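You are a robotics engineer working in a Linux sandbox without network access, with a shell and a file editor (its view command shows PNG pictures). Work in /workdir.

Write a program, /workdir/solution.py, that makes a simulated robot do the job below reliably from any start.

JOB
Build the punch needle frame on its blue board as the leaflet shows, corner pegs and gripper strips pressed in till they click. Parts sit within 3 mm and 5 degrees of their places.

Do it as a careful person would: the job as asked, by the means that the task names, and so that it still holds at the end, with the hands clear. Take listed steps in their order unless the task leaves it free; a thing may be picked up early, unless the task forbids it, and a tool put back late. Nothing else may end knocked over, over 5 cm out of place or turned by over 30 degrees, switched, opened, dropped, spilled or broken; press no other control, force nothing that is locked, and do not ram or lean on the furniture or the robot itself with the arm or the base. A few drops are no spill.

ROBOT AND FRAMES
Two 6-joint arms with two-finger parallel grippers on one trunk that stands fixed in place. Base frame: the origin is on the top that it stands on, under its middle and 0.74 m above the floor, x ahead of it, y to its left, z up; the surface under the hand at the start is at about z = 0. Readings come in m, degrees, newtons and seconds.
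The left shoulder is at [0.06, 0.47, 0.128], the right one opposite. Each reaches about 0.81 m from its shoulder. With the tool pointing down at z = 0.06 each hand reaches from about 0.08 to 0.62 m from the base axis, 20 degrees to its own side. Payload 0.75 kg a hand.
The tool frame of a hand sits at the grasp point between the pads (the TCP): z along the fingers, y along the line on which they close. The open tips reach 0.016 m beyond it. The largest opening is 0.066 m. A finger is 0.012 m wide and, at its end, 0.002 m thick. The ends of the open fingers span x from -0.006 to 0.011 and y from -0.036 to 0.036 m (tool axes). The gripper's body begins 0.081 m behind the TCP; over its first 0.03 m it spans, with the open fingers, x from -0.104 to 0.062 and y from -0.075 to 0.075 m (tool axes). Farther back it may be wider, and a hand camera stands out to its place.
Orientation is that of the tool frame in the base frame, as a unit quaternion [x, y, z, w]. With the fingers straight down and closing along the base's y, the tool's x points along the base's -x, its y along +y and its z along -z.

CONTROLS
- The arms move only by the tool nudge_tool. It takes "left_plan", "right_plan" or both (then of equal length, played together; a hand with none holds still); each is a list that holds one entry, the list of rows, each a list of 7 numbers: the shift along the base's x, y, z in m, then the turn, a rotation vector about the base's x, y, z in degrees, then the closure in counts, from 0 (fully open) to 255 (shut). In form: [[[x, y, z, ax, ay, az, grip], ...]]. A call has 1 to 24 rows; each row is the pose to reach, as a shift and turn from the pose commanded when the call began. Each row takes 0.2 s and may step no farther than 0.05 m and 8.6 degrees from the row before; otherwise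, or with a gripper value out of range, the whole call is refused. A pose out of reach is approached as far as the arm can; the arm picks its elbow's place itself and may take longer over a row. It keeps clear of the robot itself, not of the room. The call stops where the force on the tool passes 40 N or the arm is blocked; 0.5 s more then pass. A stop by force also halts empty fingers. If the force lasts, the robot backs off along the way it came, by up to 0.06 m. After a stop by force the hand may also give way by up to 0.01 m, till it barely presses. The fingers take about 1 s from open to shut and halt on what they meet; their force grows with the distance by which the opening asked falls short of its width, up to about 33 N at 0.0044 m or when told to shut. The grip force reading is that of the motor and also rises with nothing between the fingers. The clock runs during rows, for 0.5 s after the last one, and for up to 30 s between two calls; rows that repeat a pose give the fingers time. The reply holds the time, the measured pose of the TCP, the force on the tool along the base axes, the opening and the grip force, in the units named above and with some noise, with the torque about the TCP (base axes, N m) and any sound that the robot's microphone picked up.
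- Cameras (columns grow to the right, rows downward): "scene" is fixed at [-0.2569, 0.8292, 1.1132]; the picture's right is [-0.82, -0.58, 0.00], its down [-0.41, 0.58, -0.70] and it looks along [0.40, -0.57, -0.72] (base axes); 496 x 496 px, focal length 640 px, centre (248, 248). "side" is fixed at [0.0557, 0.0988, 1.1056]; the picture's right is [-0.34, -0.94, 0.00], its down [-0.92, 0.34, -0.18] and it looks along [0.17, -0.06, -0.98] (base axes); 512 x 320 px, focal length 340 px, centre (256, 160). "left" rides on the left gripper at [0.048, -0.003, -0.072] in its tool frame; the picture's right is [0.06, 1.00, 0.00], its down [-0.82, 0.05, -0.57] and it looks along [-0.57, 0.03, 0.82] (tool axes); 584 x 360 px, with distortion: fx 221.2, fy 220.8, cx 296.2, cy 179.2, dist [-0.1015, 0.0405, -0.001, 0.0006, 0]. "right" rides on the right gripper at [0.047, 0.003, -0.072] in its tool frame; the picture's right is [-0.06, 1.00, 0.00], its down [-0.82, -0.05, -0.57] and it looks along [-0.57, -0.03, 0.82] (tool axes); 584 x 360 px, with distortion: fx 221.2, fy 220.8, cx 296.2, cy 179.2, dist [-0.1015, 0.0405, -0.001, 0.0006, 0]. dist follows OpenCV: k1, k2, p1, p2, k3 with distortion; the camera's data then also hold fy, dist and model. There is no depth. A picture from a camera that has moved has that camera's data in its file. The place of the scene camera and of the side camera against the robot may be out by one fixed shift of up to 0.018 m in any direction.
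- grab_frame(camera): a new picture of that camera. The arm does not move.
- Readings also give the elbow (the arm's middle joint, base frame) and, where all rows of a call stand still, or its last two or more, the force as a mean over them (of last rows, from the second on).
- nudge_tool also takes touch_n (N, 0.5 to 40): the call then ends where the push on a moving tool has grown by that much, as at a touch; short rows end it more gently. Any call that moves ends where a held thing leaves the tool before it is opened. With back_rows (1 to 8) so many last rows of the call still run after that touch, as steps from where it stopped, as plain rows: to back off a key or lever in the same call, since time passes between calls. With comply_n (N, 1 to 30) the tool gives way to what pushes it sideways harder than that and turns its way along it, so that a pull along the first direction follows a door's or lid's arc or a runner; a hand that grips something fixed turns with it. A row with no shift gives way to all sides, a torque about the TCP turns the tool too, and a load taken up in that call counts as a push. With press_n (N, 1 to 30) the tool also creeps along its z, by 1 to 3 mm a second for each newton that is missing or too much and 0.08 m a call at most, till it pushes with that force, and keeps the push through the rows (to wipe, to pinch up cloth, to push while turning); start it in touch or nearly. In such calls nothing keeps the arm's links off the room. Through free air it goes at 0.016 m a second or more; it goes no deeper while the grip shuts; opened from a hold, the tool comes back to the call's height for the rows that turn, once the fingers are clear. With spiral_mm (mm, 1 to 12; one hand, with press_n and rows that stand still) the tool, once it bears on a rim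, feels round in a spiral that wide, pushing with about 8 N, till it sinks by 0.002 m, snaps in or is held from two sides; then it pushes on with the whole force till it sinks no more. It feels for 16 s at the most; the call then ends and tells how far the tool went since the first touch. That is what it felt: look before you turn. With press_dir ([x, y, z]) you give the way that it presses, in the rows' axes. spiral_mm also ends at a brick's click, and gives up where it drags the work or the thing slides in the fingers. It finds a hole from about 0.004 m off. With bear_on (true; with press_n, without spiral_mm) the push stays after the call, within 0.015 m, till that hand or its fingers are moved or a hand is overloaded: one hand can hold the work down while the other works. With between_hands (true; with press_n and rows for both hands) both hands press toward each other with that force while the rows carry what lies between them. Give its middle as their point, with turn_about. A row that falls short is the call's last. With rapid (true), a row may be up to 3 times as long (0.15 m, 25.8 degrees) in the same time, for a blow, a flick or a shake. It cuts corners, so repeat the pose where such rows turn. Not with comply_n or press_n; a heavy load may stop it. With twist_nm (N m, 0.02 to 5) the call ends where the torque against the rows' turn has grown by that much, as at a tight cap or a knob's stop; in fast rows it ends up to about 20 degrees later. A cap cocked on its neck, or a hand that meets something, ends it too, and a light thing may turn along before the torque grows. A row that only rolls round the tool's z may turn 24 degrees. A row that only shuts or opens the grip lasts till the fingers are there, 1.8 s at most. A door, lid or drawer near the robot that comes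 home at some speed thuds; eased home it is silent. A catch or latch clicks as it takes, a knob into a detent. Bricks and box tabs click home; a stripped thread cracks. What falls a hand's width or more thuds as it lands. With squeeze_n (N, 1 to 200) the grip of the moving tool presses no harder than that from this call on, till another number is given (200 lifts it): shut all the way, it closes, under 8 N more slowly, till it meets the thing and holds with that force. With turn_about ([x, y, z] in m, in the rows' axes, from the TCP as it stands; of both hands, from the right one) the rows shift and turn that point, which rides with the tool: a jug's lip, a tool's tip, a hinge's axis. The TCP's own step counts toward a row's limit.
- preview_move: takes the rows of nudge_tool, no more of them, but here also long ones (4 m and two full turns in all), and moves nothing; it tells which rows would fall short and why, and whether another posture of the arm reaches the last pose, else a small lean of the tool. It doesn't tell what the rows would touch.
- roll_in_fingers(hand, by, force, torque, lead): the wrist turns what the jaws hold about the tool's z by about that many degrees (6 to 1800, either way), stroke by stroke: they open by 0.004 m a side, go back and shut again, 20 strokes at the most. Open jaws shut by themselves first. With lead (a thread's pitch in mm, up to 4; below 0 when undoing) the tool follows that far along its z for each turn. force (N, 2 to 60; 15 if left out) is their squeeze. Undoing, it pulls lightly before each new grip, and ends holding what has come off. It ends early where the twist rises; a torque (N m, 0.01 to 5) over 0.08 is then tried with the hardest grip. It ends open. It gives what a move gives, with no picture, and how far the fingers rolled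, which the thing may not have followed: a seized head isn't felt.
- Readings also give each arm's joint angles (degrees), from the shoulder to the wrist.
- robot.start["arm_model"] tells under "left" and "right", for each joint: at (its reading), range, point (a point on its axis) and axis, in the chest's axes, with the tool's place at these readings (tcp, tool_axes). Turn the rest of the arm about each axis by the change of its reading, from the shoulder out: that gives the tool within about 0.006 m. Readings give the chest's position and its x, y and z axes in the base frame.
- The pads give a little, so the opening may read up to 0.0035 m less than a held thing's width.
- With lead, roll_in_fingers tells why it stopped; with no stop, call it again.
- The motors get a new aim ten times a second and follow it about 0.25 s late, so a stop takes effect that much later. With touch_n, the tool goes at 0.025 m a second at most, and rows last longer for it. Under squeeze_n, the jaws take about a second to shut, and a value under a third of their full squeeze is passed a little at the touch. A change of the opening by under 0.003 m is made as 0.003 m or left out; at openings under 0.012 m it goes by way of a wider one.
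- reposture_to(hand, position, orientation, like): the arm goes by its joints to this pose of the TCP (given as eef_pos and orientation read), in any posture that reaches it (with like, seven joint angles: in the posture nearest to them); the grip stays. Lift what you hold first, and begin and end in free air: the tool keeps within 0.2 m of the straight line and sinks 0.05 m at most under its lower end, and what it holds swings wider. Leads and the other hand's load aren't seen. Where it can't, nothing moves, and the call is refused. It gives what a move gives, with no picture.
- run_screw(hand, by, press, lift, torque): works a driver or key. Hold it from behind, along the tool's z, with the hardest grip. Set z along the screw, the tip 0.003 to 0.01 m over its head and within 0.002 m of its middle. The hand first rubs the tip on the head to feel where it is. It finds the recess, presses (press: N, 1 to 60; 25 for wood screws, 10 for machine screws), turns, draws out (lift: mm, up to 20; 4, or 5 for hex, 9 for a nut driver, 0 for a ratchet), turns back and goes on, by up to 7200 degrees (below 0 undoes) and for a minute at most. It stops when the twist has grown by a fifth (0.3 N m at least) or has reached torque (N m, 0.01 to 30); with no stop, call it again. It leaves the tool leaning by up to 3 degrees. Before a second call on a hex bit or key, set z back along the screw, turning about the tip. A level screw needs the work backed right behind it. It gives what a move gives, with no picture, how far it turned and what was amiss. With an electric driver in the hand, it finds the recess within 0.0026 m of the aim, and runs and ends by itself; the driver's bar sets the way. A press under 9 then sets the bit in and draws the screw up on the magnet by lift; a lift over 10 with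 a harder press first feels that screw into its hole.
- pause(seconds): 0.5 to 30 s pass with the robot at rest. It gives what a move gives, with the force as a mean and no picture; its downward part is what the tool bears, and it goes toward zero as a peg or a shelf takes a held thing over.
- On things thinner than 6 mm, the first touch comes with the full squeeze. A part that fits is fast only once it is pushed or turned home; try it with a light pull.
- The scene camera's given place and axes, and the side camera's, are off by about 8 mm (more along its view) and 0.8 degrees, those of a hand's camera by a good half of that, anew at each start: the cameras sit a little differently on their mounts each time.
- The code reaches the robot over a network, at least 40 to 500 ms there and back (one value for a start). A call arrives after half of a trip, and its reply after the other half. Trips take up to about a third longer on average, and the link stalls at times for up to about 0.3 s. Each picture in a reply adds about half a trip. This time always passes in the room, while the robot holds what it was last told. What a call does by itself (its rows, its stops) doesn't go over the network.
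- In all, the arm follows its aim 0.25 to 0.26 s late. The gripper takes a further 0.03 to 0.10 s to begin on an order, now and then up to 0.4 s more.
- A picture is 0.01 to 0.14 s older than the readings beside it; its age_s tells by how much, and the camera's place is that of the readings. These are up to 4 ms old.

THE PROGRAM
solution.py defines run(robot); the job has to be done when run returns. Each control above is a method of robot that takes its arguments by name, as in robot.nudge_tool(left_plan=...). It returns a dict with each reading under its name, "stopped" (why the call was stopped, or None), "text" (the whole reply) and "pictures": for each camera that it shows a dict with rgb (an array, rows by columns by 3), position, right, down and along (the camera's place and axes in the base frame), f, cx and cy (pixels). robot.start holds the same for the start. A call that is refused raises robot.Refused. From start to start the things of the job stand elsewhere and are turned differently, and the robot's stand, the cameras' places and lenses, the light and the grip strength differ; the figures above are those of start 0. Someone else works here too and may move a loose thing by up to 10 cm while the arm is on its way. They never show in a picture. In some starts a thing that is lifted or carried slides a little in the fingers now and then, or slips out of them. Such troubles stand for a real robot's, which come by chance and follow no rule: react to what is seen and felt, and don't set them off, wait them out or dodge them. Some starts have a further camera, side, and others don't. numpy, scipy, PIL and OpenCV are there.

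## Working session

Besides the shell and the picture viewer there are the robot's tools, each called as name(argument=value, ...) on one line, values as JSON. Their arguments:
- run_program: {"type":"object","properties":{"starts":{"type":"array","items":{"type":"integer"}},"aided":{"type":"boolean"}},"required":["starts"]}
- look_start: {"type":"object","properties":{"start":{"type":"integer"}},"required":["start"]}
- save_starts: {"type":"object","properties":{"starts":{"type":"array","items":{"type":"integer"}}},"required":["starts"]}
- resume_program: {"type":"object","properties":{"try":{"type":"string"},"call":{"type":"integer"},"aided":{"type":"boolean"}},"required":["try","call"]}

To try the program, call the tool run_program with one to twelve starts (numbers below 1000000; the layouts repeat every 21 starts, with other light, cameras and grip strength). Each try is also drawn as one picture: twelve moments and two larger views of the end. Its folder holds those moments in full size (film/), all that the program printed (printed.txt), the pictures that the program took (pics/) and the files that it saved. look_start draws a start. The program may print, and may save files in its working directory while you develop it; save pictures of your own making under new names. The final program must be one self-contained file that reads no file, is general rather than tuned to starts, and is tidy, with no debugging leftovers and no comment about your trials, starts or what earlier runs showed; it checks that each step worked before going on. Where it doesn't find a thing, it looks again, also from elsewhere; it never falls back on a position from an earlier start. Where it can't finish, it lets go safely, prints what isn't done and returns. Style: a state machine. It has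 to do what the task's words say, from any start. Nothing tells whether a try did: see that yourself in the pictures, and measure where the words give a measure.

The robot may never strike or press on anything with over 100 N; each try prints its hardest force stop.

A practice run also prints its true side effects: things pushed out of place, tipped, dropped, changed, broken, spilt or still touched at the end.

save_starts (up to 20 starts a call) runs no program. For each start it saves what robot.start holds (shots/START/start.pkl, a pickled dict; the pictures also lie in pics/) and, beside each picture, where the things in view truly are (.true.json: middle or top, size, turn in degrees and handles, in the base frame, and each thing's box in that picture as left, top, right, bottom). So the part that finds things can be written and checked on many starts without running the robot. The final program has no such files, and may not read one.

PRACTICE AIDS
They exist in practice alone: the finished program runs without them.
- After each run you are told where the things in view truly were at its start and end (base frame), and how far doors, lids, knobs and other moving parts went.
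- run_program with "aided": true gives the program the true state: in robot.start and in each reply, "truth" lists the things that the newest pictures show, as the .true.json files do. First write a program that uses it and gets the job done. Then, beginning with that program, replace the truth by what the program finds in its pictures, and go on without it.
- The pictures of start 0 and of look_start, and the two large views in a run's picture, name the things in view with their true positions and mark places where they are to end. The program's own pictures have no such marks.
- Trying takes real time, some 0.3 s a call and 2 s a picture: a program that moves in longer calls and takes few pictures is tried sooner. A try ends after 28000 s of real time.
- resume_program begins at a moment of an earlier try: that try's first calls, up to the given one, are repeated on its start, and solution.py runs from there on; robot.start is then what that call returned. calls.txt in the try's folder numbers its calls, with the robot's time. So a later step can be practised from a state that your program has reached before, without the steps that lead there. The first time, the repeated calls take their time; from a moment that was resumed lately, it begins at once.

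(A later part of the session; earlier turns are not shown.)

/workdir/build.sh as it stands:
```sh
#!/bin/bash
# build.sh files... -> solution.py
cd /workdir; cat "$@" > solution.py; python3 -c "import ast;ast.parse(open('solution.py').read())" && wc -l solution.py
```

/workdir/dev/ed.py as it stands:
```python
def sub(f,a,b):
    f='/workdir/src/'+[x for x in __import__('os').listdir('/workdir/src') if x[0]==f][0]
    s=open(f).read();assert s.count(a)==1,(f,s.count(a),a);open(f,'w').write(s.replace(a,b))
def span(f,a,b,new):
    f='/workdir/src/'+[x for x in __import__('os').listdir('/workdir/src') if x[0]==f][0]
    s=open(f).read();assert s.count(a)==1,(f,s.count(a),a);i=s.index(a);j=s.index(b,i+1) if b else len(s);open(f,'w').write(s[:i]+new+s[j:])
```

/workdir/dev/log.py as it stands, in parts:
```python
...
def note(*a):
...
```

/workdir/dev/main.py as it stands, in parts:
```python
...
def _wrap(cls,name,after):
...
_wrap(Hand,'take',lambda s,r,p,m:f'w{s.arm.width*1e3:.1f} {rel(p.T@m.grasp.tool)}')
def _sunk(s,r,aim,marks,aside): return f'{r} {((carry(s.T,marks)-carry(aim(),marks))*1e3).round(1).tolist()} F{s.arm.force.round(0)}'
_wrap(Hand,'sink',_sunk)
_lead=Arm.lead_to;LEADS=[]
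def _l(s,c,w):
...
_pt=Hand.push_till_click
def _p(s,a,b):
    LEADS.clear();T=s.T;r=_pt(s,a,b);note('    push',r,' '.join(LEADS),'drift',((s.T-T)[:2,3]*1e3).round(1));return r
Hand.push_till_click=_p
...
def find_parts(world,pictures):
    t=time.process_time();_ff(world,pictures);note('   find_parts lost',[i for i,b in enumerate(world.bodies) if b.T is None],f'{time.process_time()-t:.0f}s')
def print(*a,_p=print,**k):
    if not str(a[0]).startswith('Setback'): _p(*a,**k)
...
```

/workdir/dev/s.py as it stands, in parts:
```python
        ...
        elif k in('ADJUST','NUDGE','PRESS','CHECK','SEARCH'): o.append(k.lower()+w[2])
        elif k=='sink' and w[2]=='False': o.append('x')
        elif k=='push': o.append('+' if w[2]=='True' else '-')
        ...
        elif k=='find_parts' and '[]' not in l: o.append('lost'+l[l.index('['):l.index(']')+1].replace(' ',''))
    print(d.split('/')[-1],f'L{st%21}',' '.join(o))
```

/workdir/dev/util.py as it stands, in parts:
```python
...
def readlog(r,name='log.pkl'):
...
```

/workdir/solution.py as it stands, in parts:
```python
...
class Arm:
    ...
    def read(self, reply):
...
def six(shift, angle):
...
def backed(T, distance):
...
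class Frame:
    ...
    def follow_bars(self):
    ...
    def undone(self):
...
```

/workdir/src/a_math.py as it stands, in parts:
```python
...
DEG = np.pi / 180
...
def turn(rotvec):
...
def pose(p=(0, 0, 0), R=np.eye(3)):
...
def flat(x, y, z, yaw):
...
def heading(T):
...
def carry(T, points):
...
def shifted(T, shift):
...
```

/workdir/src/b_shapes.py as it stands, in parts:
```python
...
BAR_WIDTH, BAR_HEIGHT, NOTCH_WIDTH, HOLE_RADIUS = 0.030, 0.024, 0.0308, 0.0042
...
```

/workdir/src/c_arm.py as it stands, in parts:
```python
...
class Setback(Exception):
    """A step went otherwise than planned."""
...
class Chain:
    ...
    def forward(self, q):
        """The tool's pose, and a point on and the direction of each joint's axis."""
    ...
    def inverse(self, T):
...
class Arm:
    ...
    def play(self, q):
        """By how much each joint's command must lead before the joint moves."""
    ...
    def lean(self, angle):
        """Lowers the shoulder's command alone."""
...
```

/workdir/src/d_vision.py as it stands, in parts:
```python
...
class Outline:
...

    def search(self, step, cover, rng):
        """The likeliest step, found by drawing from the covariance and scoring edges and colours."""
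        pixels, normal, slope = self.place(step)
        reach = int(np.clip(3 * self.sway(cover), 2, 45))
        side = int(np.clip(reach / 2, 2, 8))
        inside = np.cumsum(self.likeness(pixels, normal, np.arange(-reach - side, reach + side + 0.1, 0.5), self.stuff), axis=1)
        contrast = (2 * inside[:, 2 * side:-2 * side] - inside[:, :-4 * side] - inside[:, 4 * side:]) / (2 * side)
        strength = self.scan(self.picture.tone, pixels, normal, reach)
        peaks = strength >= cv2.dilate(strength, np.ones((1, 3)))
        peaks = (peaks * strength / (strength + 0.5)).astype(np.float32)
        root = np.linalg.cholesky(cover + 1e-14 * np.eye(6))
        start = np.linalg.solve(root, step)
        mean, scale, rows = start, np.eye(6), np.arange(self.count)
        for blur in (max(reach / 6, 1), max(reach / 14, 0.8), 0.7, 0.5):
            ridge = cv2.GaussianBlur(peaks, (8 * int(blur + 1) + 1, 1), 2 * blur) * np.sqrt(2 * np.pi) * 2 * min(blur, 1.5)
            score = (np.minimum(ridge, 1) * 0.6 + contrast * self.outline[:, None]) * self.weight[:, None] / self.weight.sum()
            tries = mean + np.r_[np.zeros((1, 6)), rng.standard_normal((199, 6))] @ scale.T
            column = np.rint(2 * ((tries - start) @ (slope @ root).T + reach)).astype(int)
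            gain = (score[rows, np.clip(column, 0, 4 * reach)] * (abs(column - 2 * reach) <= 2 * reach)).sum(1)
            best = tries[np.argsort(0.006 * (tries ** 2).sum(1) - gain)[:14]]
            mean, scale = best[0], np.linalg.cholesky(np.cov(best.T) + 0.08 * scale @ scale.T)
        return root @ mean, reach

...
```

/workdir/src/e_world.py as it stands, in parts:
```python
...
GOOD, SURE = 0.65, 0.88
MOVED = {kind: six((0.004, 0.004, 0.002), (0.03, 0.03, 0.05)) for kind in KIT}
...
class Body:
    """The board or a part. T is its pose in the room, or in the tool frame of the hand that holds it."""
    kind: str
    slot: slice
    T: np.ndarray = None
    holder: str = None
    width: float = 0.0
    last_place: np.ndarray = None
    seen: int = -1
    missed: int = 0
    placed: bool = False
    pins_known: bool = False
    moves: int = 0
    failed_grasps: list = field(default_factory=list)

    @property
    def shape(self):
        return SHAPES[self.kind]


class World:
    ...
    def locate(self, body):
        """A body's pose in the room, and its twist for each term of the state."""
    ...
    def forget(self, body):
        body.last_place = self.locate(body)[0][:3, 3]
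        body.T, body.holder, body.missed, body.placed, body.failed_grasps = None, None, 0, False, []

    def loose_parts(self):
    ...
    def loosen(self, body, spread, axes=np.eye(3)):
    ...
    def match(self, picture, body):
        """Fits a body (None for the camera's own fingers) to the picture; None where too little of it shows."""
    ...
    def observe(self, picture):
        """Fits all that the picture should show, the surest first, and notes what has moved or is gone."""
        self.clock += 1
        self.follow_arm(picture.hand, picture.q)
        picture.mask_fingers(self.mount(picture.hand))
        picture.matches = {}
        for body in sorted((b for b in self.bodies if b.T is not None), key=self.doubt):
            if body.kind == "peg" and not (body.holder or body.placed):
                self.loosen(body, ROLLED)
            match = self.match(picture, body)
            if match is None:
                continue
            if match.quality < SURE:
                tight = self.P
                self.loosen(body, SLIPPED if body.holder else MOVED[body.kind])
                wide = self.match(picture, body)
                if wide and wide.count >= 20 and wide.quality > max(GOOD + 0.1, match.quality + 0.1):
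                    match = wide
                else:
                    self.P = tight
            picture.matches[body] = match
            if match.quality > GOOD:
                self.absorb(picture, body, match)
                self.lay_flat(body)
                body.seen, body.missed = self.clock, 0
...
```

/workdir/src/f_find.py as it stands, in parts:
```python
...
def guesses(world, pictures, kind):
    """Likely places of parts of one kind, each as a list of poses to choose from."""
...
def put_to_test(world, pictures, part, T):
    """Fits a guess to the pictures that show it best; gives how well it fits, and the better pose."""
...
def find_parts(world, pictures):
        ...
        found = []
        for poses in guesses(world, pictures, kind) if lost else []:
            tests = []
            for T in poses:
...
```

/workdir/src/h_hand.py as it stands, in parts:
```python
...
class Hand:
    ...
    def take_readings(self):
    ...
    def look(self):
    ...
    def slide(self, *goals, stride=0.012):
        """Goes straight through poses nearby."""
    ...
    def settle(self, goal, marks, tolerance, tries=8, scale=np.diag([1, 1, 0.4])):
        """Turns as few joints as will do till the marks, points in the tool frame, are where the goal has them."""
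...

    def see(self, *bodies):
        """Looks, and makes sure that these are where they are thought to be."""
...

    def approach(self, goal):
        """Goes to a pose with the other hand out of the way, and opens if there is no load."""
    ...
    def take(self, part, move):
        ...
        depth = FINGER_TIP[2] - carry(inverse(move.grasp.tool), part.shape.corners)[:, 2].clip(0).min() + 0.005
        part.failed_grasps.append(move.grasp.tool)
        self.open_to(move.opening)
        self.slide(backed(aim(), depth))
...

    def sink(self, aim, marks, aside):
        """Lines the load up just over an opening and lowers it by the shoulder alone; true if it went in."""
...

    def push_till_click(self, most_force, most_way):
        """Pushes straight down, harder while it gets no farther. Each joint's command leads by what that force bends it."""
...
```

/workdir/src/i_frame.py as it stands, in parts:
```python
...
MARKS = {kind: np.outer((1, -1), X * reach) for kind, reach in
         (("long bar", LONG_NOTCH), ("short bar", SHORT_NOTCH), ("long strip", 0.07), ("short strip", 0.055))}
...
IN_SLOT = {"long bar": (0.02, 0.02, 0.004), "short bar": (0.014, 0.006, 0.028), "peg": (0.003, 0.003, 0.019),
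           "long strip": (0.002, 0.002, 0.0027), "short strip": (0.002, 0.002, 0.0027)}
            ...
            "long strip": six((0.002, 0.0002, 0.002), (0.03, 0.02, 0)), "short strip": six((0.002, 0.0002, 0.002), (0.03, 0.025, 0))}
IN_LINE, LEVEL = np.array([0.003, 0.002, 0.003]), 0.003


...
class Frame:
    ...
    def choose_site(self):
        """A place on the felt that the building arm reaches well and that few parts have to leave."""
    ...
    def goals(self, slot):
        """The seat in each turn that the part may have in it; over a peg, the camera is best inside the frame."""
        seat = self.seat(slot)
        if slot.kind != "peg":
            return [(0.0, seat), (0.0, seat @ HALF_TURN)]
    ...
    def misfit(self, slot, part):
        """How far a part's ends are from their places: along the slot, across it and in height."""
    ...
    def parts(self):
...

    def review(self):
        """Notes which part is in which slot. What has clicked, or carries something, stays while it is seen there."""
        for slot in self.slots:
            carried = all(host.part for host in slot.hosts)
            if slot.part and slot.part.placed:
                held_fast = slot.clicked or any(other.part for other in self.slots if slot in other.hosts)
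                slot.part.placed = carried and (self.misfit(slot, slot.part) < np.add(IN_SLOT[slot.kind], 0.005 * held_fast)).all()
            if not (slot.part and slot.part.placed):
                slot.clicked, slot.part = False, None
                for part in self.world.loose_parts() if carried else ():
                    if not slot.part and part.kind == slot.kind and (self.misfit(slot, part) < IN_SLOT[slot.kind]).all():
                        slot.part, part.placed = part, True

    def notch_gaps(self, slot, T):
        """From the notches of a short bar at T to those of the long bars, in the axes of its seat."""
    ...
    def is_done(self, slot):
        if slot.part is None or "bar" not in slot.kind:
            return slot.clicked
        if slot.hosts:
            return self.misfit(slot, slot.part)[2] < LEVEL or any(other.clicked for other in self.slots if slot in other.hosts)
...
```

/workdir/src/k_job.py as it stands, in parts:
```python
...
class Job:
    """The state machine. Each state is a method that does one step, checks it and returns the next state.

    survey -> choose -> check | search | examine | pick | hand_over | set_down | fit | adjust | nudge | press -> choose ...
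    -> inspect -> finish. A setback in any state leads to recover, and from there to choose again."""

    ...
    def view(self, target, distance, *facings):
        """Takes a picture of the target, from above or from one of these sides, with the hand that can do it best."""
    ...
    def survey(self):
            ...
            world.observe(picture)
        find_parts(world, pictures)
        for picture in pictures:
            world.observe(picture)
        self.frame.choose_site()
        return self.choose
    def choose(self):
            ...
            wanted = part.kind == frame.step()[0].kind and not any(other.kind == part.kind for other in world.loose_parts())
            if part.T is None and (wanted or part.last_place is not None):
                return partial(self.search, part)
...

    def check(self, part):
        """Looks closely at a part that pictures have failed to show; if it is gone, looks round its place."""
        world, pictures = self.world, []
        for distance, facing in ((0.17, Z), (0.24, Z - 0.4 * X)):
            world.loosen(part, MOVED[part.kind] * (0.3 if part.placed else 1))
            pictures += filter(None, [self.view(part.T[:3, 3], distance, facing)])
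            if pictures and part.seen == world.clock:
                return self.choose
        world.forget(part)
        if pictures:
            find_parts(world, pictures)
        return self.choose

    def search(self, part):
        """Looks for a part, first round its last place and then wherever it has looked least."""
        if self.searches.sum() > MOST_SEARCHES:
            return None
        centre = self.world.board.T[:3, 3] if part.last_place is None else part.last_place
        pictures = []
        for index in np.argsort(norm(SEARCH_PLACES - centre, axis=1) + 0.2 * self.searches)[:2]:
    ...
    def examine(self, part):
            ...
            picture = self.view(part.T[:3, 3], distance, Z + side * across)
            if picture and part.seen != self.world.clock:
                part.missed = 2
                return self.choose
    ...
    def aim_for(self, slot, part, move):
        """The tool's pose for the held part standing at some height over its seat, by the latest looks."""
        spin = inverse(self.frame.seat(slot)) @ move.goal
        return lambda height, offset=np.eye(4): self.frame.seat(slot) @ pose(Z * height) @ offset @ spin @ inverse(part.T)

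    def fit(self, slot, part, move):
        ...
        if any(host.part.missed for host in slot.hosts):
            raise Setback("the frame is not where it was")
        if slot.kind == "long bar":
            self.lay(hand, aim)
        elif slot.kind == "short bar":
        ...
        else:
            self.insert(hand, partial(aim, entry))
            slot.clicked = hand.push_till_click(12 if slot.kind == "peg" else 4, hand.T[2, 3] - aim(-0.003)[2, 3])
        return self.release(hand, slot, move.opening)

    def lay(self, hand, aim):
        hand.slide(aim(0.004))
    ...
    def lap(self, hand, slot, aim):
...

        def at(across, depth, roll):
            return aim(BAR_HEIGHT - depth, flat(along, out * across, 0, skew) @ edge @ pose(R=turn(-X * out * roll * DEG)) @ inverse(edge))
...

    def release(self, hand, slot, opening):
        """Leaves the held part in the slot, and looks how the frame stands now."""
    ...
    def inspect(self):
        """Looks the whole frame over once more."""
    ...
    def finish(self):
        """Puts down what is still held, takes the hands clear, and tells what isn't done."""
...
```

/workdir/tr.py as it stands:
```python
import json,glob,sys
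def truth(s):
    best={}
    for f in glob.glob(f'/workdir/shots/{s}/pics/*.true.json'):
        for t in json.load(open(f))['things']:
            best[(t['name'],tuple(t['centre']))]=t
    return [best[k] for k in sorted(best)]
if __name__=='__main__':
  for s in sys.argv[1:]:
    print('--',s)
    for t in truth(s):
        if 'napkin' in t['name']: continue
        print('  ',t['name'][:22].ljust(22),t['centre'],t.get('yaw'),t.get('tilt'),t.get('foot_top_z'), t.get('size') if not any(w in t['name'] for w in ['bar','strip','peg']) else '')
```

```bash
cd /workdir/dev; cat util.py | head -30; cat > fin.py <<'E'
"""fin.py RUN.. : last known truth of each part, in the frame's terms"""
from util import *
import glob
def hist(r):
    out=[]
    for n,name,kw,x in readlog(r):
        if x.get('truth'): out.append((n,x['truth']))
    return out
if __name__=='__main__':
  for d in sorted(x for p in sys.argv[1:] for x in glob.glob(f'/workdir/runs/{p}*')):
    r=d.split('/')[-1];last={}
    for n,T in hist(r):
        z=sorted(round(t['centre'][2]*1e3) for t in T if 'peg' in t['name'] and t.get('tilt',0)<5 and .026<t['centre'][2]<.0335 and t['centre'][1]>-.1)
        if z and z!=last.get('z') and len(z)==4: print(r,n,z,[round(t['centre'][2]*1e3) for t in T if 'bar' in t['name']]);last['z']=z
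E
python3 fin.py 034 | head -60
```

```text
import sys,pickle,cv2,numpy as np,glob,os
sys.path.insert(0,'/workdir')
from sheet import sheet
from tr import truth
np.set_printoptions(suppress=True,precision=3,linewidth=200)
def rundir(r): return r if os.path.isdir(r) else glob.glob('/workdir/runs/'+r+'*')[0]
def readlog(r,name='log.pkl'):
    L=[];f=open(rundir(r)+'/'+name,'rb')
    while True:
        try:L.append(pickle.load(f))
        except (EOFError,pickle.UnpicklingError): return L
def frames(r):
    """(n, hand, picture dict, last reading)"""
    d=rundir(r);last=None;out=[];F=iter(sorted((f for f in glob.glob(d+'/pics/*.png') if not os.path.basename(f).startswith('000_')),key=lambda f:int(os.path.basename(f).split('_')[0])))
    for n,name,kw,rep in readlog(r):
        if 'left_eef_pos' in rep:last=rep
        if name in('grab_frame','start'):
            for h,p in rep['pictures'].items():
                f=next(F) if n else f'{d}/pics/000_{h}.png'
                if h in('left','right'): out.append((n,h,dict(p,n=n,rgb=cv2.imread(f)[:,:,::-1].copy()),last))
    return out
def lib(*mods):
    import types
    m=types.ModuleType('sol');sys.modules['sol']=m
    for f in sorted(glob.glob('/workdir/src/*.py')):
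        if not mods or os.path.basename(f)[0] in mods: exec(compile(open(f).read(),f,'exec'),m.__dict__)
    return m
def snap(path):
    """library + dev log helpers, and the job of a snapshot (no robot)"""
    S=lib();exec(compile(open('/workdir/dev/log.py').read(),'log.py','exec'),S.__dict__)
034_start105 735 [29, 29, 29, 30] [20, 20, 20, 20]
034_start105 736 [29, 29, 30, 30] [20, 20, 20, 21]
034_start105 737 [29, 29, 29, 29] [20, 20, 20, 20]
034_start105 966 [29, 29, 29, 30] [20, 20, 20, 20]
034_start105 967 [29, 29, 29, 29] [20, 20, 20, 20]
034_start105 978 [29, 29, 30, 30] [20, 20, 20, 20]
034_start105 1262 [29, 29, 30, 31] [20, 20, 20, 20]
034_start105 1267 [29, 29, 30, 30] [20, 20, 20, 20]
034_start105 1278 [29, 29, 30, 31] [20, 20, 20, 20]
034_start105 1374 [29, 29, 30, 30] [20, 20, 20, 20]
034_start105 1377 [29, 29, 30, 31] [20, 20, 20, 20]
034_start105 1390 [29, 29, 31, 31] [20, 20, 20, 20]
034_start105 1663 [30, 30, 31, 31] [20, 20, 20, 20]
034_start108 775 [29, 29, 29, 31] [20, 20, 20, 20]
034_start108 776 [29, 29, 29, 30] [20, 20, 20, 20]
034_start108 777 [28, 29, 29, 29] [20, 20, 20, 20]
034_start108 778 [29, 29, 29, 29] [20, 20, 20, 20]
034_start108 864 [28, 29, 29, 29] [20, 20, 20, 20]
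034_start108 865 [29, 29, 29, 29] [20, 20, 20, 20]
034_start108 886 [28, 29, 29, 29] [20, 20, 20, 20]
034_start108 889 [29, 29, 29, 29] [20, 20, 20, 20]
034_start108 1047 [28, 29, 29, 29] [20, 20, 20, 20]
034_start108 1048 [29, 29, 29, 29] [20, 20, 20, 20]
034_start112 675 [29, 29, 30, 33] [20, 20, 20, 20]
034_start112 676 [28, 29, 29, 30] [20, 20, 20, 20]
034_start112 677 [29, 29, 29, 30] [20, 20, 20, 20]
034_start112 956 [29, 29, 30, 30] [20, 20, 20, 20]
```

```bash
cd /workdir/dev; cat > p1.py <<'E'
from ed import *
# 1 observe
sub('e',"wide.quality > max(GOOD + 0.1, match.quality + 0.1):","wide.quality > max(GOOD + 0.1, match.quality + 0.05 + 5 / wide.count):")
# last pose, checks
sub('e',"    last_place: np.ndarray = None\n    seen: int = -1\n    missed: int = 0\n","    last_pose: np.ndarray = None\n    seen: int = -1\n    missed: int = 0\n    checks: int = 0\n")
sub('e',"body.last_place = self.locate(body)[0][:3, 3]","body.last_pose = self.locate(body)[0]")
sub('f',"        for poses in guesses(world, pictures, kind) if lost else []:\n","        former = [[part.last_pose] for part in lost if part.last_pose is not None]\n        for poses in guesses(world, pictures, kind) + former if lost else []:\n")
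# 2 goals
sub('i','''        """The seat in each turn that the part may have in it; over a peg, the camera is best inside the frame."""
        seat = self.seat(slot)
''','''        """The seat, with some leeway in height, in each turn that the part may have; over a peg, the camera is best inside the frame."""
        seat = shifted(self.seat(slot), Z * LEEWAY.get(slot.kind, 0))
''')
sub('i',"IN_LINE, LEVEL = np.array([0.003, 0.002, 0.003]), 0.003\n","LEEWAY = {\"peg\": 0.005, \"long strip\": 0.0015, \"short strip\": 0.0015}\nIN_LINE, LEVEL = np.array([0.003, 0.002, 0.003]), 0.003\n")
sub('k',"        spin = inverse(self.frame.seat(slot)) @ move.goal\n","        spin = pose(R=self.frame.seat(slot)[:3, :3].T @ move.goal[:3, :3])\n")
# 6 sticky
span('i',"    def review(self):","    def notch_gaps(",'''    def review(self):
        """Notes which part is in which slot. What has clicked, or carries something, stays while it is seen about there."""
        for slot in self.slots:
            held_fast = slot.clicked or any(other.part for other in self.slots if slot in other.hosts)
            candidates = [slot.part] * (slot.part in self.parts()) + self.world.loose_parts()
            if slot.part:
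                slot.part.placed, slot.part = False, None
            for part in candidates if all(host.part for host in slot.hosts) else ():
                if part.kind == slot.kind and (self.misfit(slot, part) < np.add(IN_SLOT[slot.kind], 0.005 * held_fast)).all():
                    slot.part, part.placed = part, True
                    break

''')
sub('i',"            return slot.clicked\n","            return slot.clicked and slot.part is not None\n")
# hand
span('h',"    def see(self, *bodies):","    def approach(",'''    def see(self, part):
        """Looks, and makes sure that the part is where it is thought to be, unless close checks keep showing that it is."""
        self.look()
        if part.seen != self.world.clock and part.checks < 2:
            part.missed += 2
            raise Setback(f"the {part.kind} is not where it was")

''')
sub('h',"        part.failed_grasps.append(move.grasp.tool)\n","        part.failed_grasps, part.checks = part.failed_grasps + [move.grasp.tool], 0\n")
span('h',"    def sink(self, aim, marks, aside):","    def push_till_click(",'''    def height_over(self, aim, marks):
        return (carry(self.T, marks) - carry(aim, marks))[:, 2].mean()

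    def arc_at(self, aim, marks):
        """The way that the marks go at the aim as the shoulder turns down."""
        _, points, axes = self.arm.chain.forward(self.arm.q)
        return np.cross(axes[1], carry(aim, marks).mean(0) - points[1])

    def line_up(self, aim, marks, tolerance):
        """Settles the load a little over the aim, on the arc along which the shoulder would lower it there."""
        arc = self.arc_at(aim, marks)
        rise = arc / arc[2]
        self.settle(shifted(aim, 0.0035 * rise), marks, tolerance, 10, np.array([X, Y, (-rise[0], -rise[1], 0.15)]))

    def lower(self, aim, marks, depth, leans):
        """Lowers the load by the shoulder alone till it is that far under the aim, or bears on something."""
        arm = self.arm
        slack = (arm.play(arm.q) + arm.q - arm.command)[1]
        first = slack - (self.height_over(aim, marks) + depth + 0.0015) / self.arc_at(aim, marks)[2]
        for angle in [max(first, 0.2 * DEG)] + [0.4 * DEG] * (leans - 1):
            if self.height_over(aim, marks) > -depth:
                arm.lean(angle)
                self.take_readings()

''')
# job
sub('k',"check | search | examine | pick | hand_over | set_down | fit | adjust | nudge | press -> choose ...\n    -> inspect -> finish.","check | search | examine | pick | hand_over | set_down | fit | gauge | adjust | nudge | press\n    -> choose ... -> inspect -> finish.")
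sub('k',"part.last_place is not None):","part.last_pose is not None):")
sub('k',"        centre = self.world.board.T[:3, 3] if part.last_place is None else part.last_place\n","        centre = (self.world.board.T if part.last_pose is None else part.last_pose)[:3, 3]\n")
span('k',"    def check(self, part):","    def search(",'''    def check(self, part):
        """Looks from two sides at a part that pictures have failed to show. Unless it is plainly there, it is sought anew."""
        world, pictures, across = self.world, [], turn(Z * heading(part.T)) @ Y
        for side in (1, -1):
            world.loosen(part, MOVED[part.kind] * (0.3 if part.placed else 1))
            pictures += filter(None, [self.view(part.T[:3, 3], 0.18, Z + 0.4 * side * across)])
        part.missed, part.checks = 0, part.checks + 1
        if not pictures or put_to_test(world, pictures, part, part.T)[0] < (GOOD if part.placed else SURE):
            world.forget(part)
            self.find(pictures)
        return self.choose

    def find(self, pictures):
        if pictures:
            find_parts(self.world, pictures)
        for picture in pictures:
            self.world.observe(picture)

''')
sub('k',"        if pictures:\n            find_parts(self.world, pictures)\n        return self.choose\n","        self.find(pictures)\n        return self.choose\n")
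sub('k',"        find_parts(world, pictures)\n        for picture in pictures:\n            world.observe(picture)\n        self.frame.choose_site()","        self.find(pictures)\n        self.frame.choose_site()")
sub('k',"            if picture and part.seen != self.world.clock:\n","            if picture and part.seen != self.world.clock and part.checks < 2:\n")
sub('k','''        else:
            self.insert(hand, partial(aim, entry))
            slot.clicked = hand.push_till_click(12 if slot.kind == "peg" else 4, hand.T[2, 3] - aim(-0.003)[2, 3])
        return self.release(hand, slot, move.opening)
''','''        elif self.insert(hand, partial(aim, entry)):
            hand.push_till_click(12 if slot.kind == "peg" else 4, hand.T[2, 3] - aim(-0.003)[2, 3], clicks)
        elif slot.kind == "peg":
            hand.slide(aim(entry + 0.016), stride=0.006)
            raise Setback("the peg didn't find its hole")
        slot.clicked = slot.kind in LEEWAY and hand.arm.clicks > clicks
        return self.release(hand, slot, move.opening)
''')
sub('k','''            raise Setback("the frame is not where it was")
''','''            raise Setback("the frame is not where it was")
        clicks = hand.arm.clicks
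''')
span('k',"        def at(across, depth, roll):","    def release(",'''        def at(push, depth, roll):
            across = push - depth * np.tan(roll * DEG)
            return aim(BAR_HEIGHT - depth, flat(along, out * across, 0, skew) @ edge @ pose(R=turn(-X * out * roll * DEG)) @ inverse(edge))

        marks = carry(part.T @ self.flip(slot, part, aim) @ edge, MARKS[part.kind])
        hand.slide(aim(BAR_HEIGHT + 0.02), shifted(at(-0.005 - slack, 0, 18), 0.007 * Z))
        hand.look()
        hand.line_up(at(-0.005 - slack, 0, 18), marks, 0.001)
        for push in (-0.005 - slack, 0.0022 + slack):
            if push > 0:
                hand.slide(at(push, 0.0055, 18), stride=0.0015)
            hand.lower(at(push, 0, 18), marks, 0.004, 3)
        hand.slide(*(at(0.003 + slack, depth, roll) for depth, roll in ((0.0055, 10), (0.0062, 4), (0.0078, 0), (0.01, 0))), stride=0.0015)
        frame.loosen(seat[:3, 1] * out * (0.0025 + slack))
        if hand.height_over(aim(BAR_HEIGHT), marks) > -0.004:
            raise Setback("the short bar didn't go between the walls of the notches")

    def insert(self, hand, aim):
        """Feels a peg into its hole or a strip into its groove, trying a little aside after a miss; true if it went in."""
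        part = hand.load
        attempts, depth, leans = (8, 0.0022, 3) if part.kind == "peg" else (3, 0.0015, 2)
        for attempt in range(attempts):
            for height in (0.016, 0.005) if attempt else (0.005,):
                hand.slide(shifted(aim(), Z * height), stride=0.006)
                hand.look()
            marks, aside = carry(part.T, MARKS[part.kind]), turn(Z * 2.4 * attempt) @ X * 0.0007 * (attempt > 1)
            hand.line_up(shifted(aim(), aside), marks, 0.0005)
            hand.lower(aim(), marks, 0.0022, leans)
            hand.look()
            if hand.height_over(aim(), marks) < -depth:
                return True
        return False

''')
E
echo; grep -n "def heading" -A3 ../src/a_*.py; grep -n "def flat" -A3 ../src/a_*.py
```

```text
51:def heading(T):
52-    return np.arctan2(T[1, 0], T[0, 0])
53-
54-
47:def flat(x, y, z, yaw):
48-    return pose((x, y, z), turn(Z * yaw))
49-
50-
```

```bash
cd /workdir/dev; python3 - <<'E'
s=open('p1.py').read()
def r(a,b):
    global s
    assert s.count(a)==1,a
    s=s.replace(a,b)
i=s.index('''    def review(self):
        """Notes''');j=s.index("''')",i)
s=s[:i]+'''    def review(self):
        """Notes which part is in which slot. What has clicked, or carries something, stays while it is seen about there."""
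        self.follow_bars()
        fast = [slot for slot in self.slots if slot.clicked] + [host for slot in self.slots if slot.part for host in slot.hosts]
        for part in self.world.parts:
            part.placed = False
        for slot in self.slots:
            slot.part, reach = None, np.add(IN_SLOT[slot.kind], 0.005 * (slot in fast))
            for part in self.world.loose_parts() if all(host.part for host in slot.hosts) else ():
                if not slot.part and part.kind == slot.kind and (self.misfit(slot, part) < reach).all():
                    slot.part, part.placed = part, True

'''+s[j:]
r('''            self.find(pictures)
        return self.choose

    def find(self, pictures):
        if pictures:
            find_parts(self.world, pictures)
        for picture in pictures:
            self.world.observe(picture)
''','''            find_parts(world, pictures)
        return self.choose
''')
r('''sub('k',"        if pictures:\\n            find_parts(self.world, pictures)\\n        return self.choose\\n","        self.find(pictures)\\n        return self.choose\\n")''','''sub('k',"        if pictures:\\n            find_parts(self.world, pictures)\\n","        find_parts(self.world, pictures)\\n")
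sub('f',"+ former if lost else []","+ former if lost and pictures else []")''')
i=s.index('''sub('k',"        find_parts(world, pictures)\\n        for picture''');j=s.index('\n',i);s=s[:i]+s[j+1:]
r("aim(-0.003)[2, 3], clicks)","aim(-0.003)[2, 3])")
r("slot.clicked = slot.kind in LEEWAY and hand.arm.clicks > clicks","slot.clicked = hand.arm.clicked")
r("        clicks = hand.arm.clicks\n","        hand.arm.clicked = False\n")
r("marks = carry(part.T @ self.flip(slot, part, aim) @ edge, MARKS[part.kind])","marks = carry(inverse(aim(0)) @ seat @ edge, MARKS[part.kind])")
r("hand.slide(aim(BAR_HEIGHT + 0.02), shifted(","hand.slide(shifted(")
r('''        for push in (-0.005 - slack, 0.0022 + slack):
            if push > 0:
                hand.slide(at(push, 0.0055, 18), stride=0.0015)
            hand.lower(at(push, 0, 18), marks, 0.004, 3)
''','''        hand.lower(at(-0.005 - slack, 0, 18), marks, 0.004, 3)
        hand.slide(at(0.0022 + slack, 0.0055, 18), stride=0.0015)
        hand.lower(at(0.0022 + slack, 0, 18), marks, 0.0035, 2)
''')
s+='''
sub('c',"        self.grip = self.clicks = 0\\n","        self.grip, self.clicked = 0, False\\n")
sub('c','self.clicks += "snap" in reply.get("heard", "") or "click" in reply.get("heard", "")','self.clicked |= any(sound in (reply.get("heard") or "") for sound in ("snap", "click"))')
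sub('h',"        clicks, floor = arm.clicks, arm.T[2, 3] - most_way\\n","        floor = arm.T[2, 3] - most_way\\n")
sub('h',"and arm.clicks == clicks:","and not arm.clicked:")
sub('h',"        self.take_readings()\\n        return arm.clicks > clicks\\n","        self.take_readings()\\n")
sub('k',"        slot.clicked = hand.push_till_click(24, self.frame.misfit(slot, part)[2] + 0.009)\\n","        hand.push_till_click(24, self.frame.misfit(slot, part)[2] + 0.009)\\n        slot.clicked |= hand.arm.clicked\\n")
sub('k',"        hand.slide(backed(aim(), 0.012))\\n","        hand.arm.clicked = False\\n        hand.slide(backed(aim(), 0.012))\\n")
span('k',"    def inspect(self):","    def finish(",\'\'\'    def inspect(self):
        """Looks the whole frame over from its sides. What has clicked but stands proud now is pressed again."""
        frame = self.frame
        fastened = [slot for slot in frame.slots if slot.clicked]
        for slot in fastened:
            self.world.loosen(slot.part, six(PROUD * Z, 0))
        for bar in frame.longs + frame.shorts:
            seat = frame.seat(bar)
            self.view(seat[:3, 3], 0.17, Z + 0.9 * seat[:3, 1], Z - 0.9 * seat[:3, 1])
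        frame.review()
        for slot in fastened:
            if slot.part and slot.tries < 3 and frame.misfit(slot, slot.part)[2] > PROUD:
                return partial(self.press, slot)
        return self.choose if frame.undone() or any(part.missed >= 2 for part in frame.parts()) else None

\'\'\')
sub('k',"PINS_SHOWN = 0.003\\n","PINS_SHOWN, PROUD = 0.003, 0.0015\\n")
'''
open('p1.py','w').write(s)
E
python3 p1.py && cd .. && python3 - <<'E'
s=open('dev/main.py').read()
a=s.index('def _sunk');b=s.index('_lead=Arm')
s=s[:a]+'''def _sunk(s,r,aim,marks,*a): return f'{((carry(s.T,marks)-carry(aim,marks))*1e3).round(1).tolist()} F{s.arm.force.round(0)}'
_wrap(Hand,'lower',_sunk)
_wrap(Job,'insert',lambda s,r,*a:f'{r}')
'''+s[b:]
s=s.replace("r=_pt(s,a,b);note('    push',r,","r=_pt(s,a,b);note('    push',s.arm.clicked,")
s=s.replace("def print(*a","""_rv=Job.finish
def _fin(s):
    note('  final',' '.join(f'{i}:{(s.frame.misfit(x,x.part)*1e3).round(1)}' for i,x in enumerate(s.frame.slots) if x.part and x.part.T is not None and not x.part.holder and all(h.part for h in x.hosts)));_rv(s)
Job.finish=_fin
def print(*a""")
open('dev/main.py','w').write(s)
s=open('dev/s.py').read()
s=s.replace("elif k=='sink' and w[2]=='False': o.append('x')","elif k=='lower': o.append('v')\n        elif k=='insert' and w[2]=='False': o.append('X')\n        elif k=='INSPECT': o.append('I')")
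s=s.replace("' '.join(o))","' '.join(o).replace('v v','vv').replace('v v','vv'))")
open('dev/s.py','w').write(s)
E
./build.sh src/*.py dev/log.py dev/main.py; grep -n "last_place\|\.clicks\|sink" solution.py; sed -n '/def lap/,/def insert/p' src/k_job.py
```

```text
2529 solution.py
    def lap(self, hand, slot, aim):
        """Lowers a short bar between the walls of both notches, a little off along its length. It comes in rolled,
        so that its lower edge finds the outer walls and draws the long bars into line."""
        frame, part, out = self.frame, hand.load, -np.sign(slot.nominal[0, 3])
        seat, skew, edge = frame.seat(slot), frame.skew(slot), pose((0, out * BAR_WIDTH / 2, -BAR_HEIGHT / 2))
        slot.lead = min((1, -1), key=lambda lead: self.planner.best_pick([BUILDER], replace(part, T=seat), end_pushes(part, -lead)).cost)
        along, slack = slot.lead * (0.004 + abs(frame.notch_gaps(slot, seat)[:, 0]).max()), abs(skew) * SHORT_NOTCH

        def at(push, depth, roll):
            across = push - depth * np.tan(roll * DEG)
            return aim(BAR_HEIGHT - depth, flat(along, out * across, 0, skew) @ edge @ pose(R=turn(-X * out * roll * DEG)) @ inverse(edge))

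        marks = carry(inverse(aim(0)) @ seat @ edge, MARKS[part.kind])
        hand.slide(shifted(at(-0.005 - slack, 0, 18), 0.007 * Z))
        hand.look()
        hand.line_up(at(-0.005 - slack, 0, 18), marks, 0.001)
        hand.lower(at(-0.005 - slack, 0, 18), marks, 0.004, 3)
        hand.slide(at(0.0022 + slack, 0.0055, 18), stride=0.0015)
        hand.lower(at(0.0022 + slack, 0, 18), marks, 0.0035, 2)
        hand.slide(*(at(0.003 + slack, depth, roll) for depth, roll in ((0.0055, 10), (0.0062, 4), (0.0078, 0), (0.01, 0))), stride=0.0015)
        frame.loosen(seat[:3, 1] * out * (0.0025 + slack))
        if hand.height_over(aim(BAR_HEIGHT), marks) > -0.004:
            raise Setback("the short bar didn't go between the walls of the notches")

    def insert(self, hand, aim):
```

```bash
cd /workdir/dev; python3 - <<'E'
from ed import *
sub('k',"any(part.missed >= 2 for part in frame.parts())","any(part.missed >= 2 > part.checks for part in frame.parts())")
E
cd ..; ./build.sh src/*.py dev/log.py dev/main.py
```

```text
2529 solution.py
```

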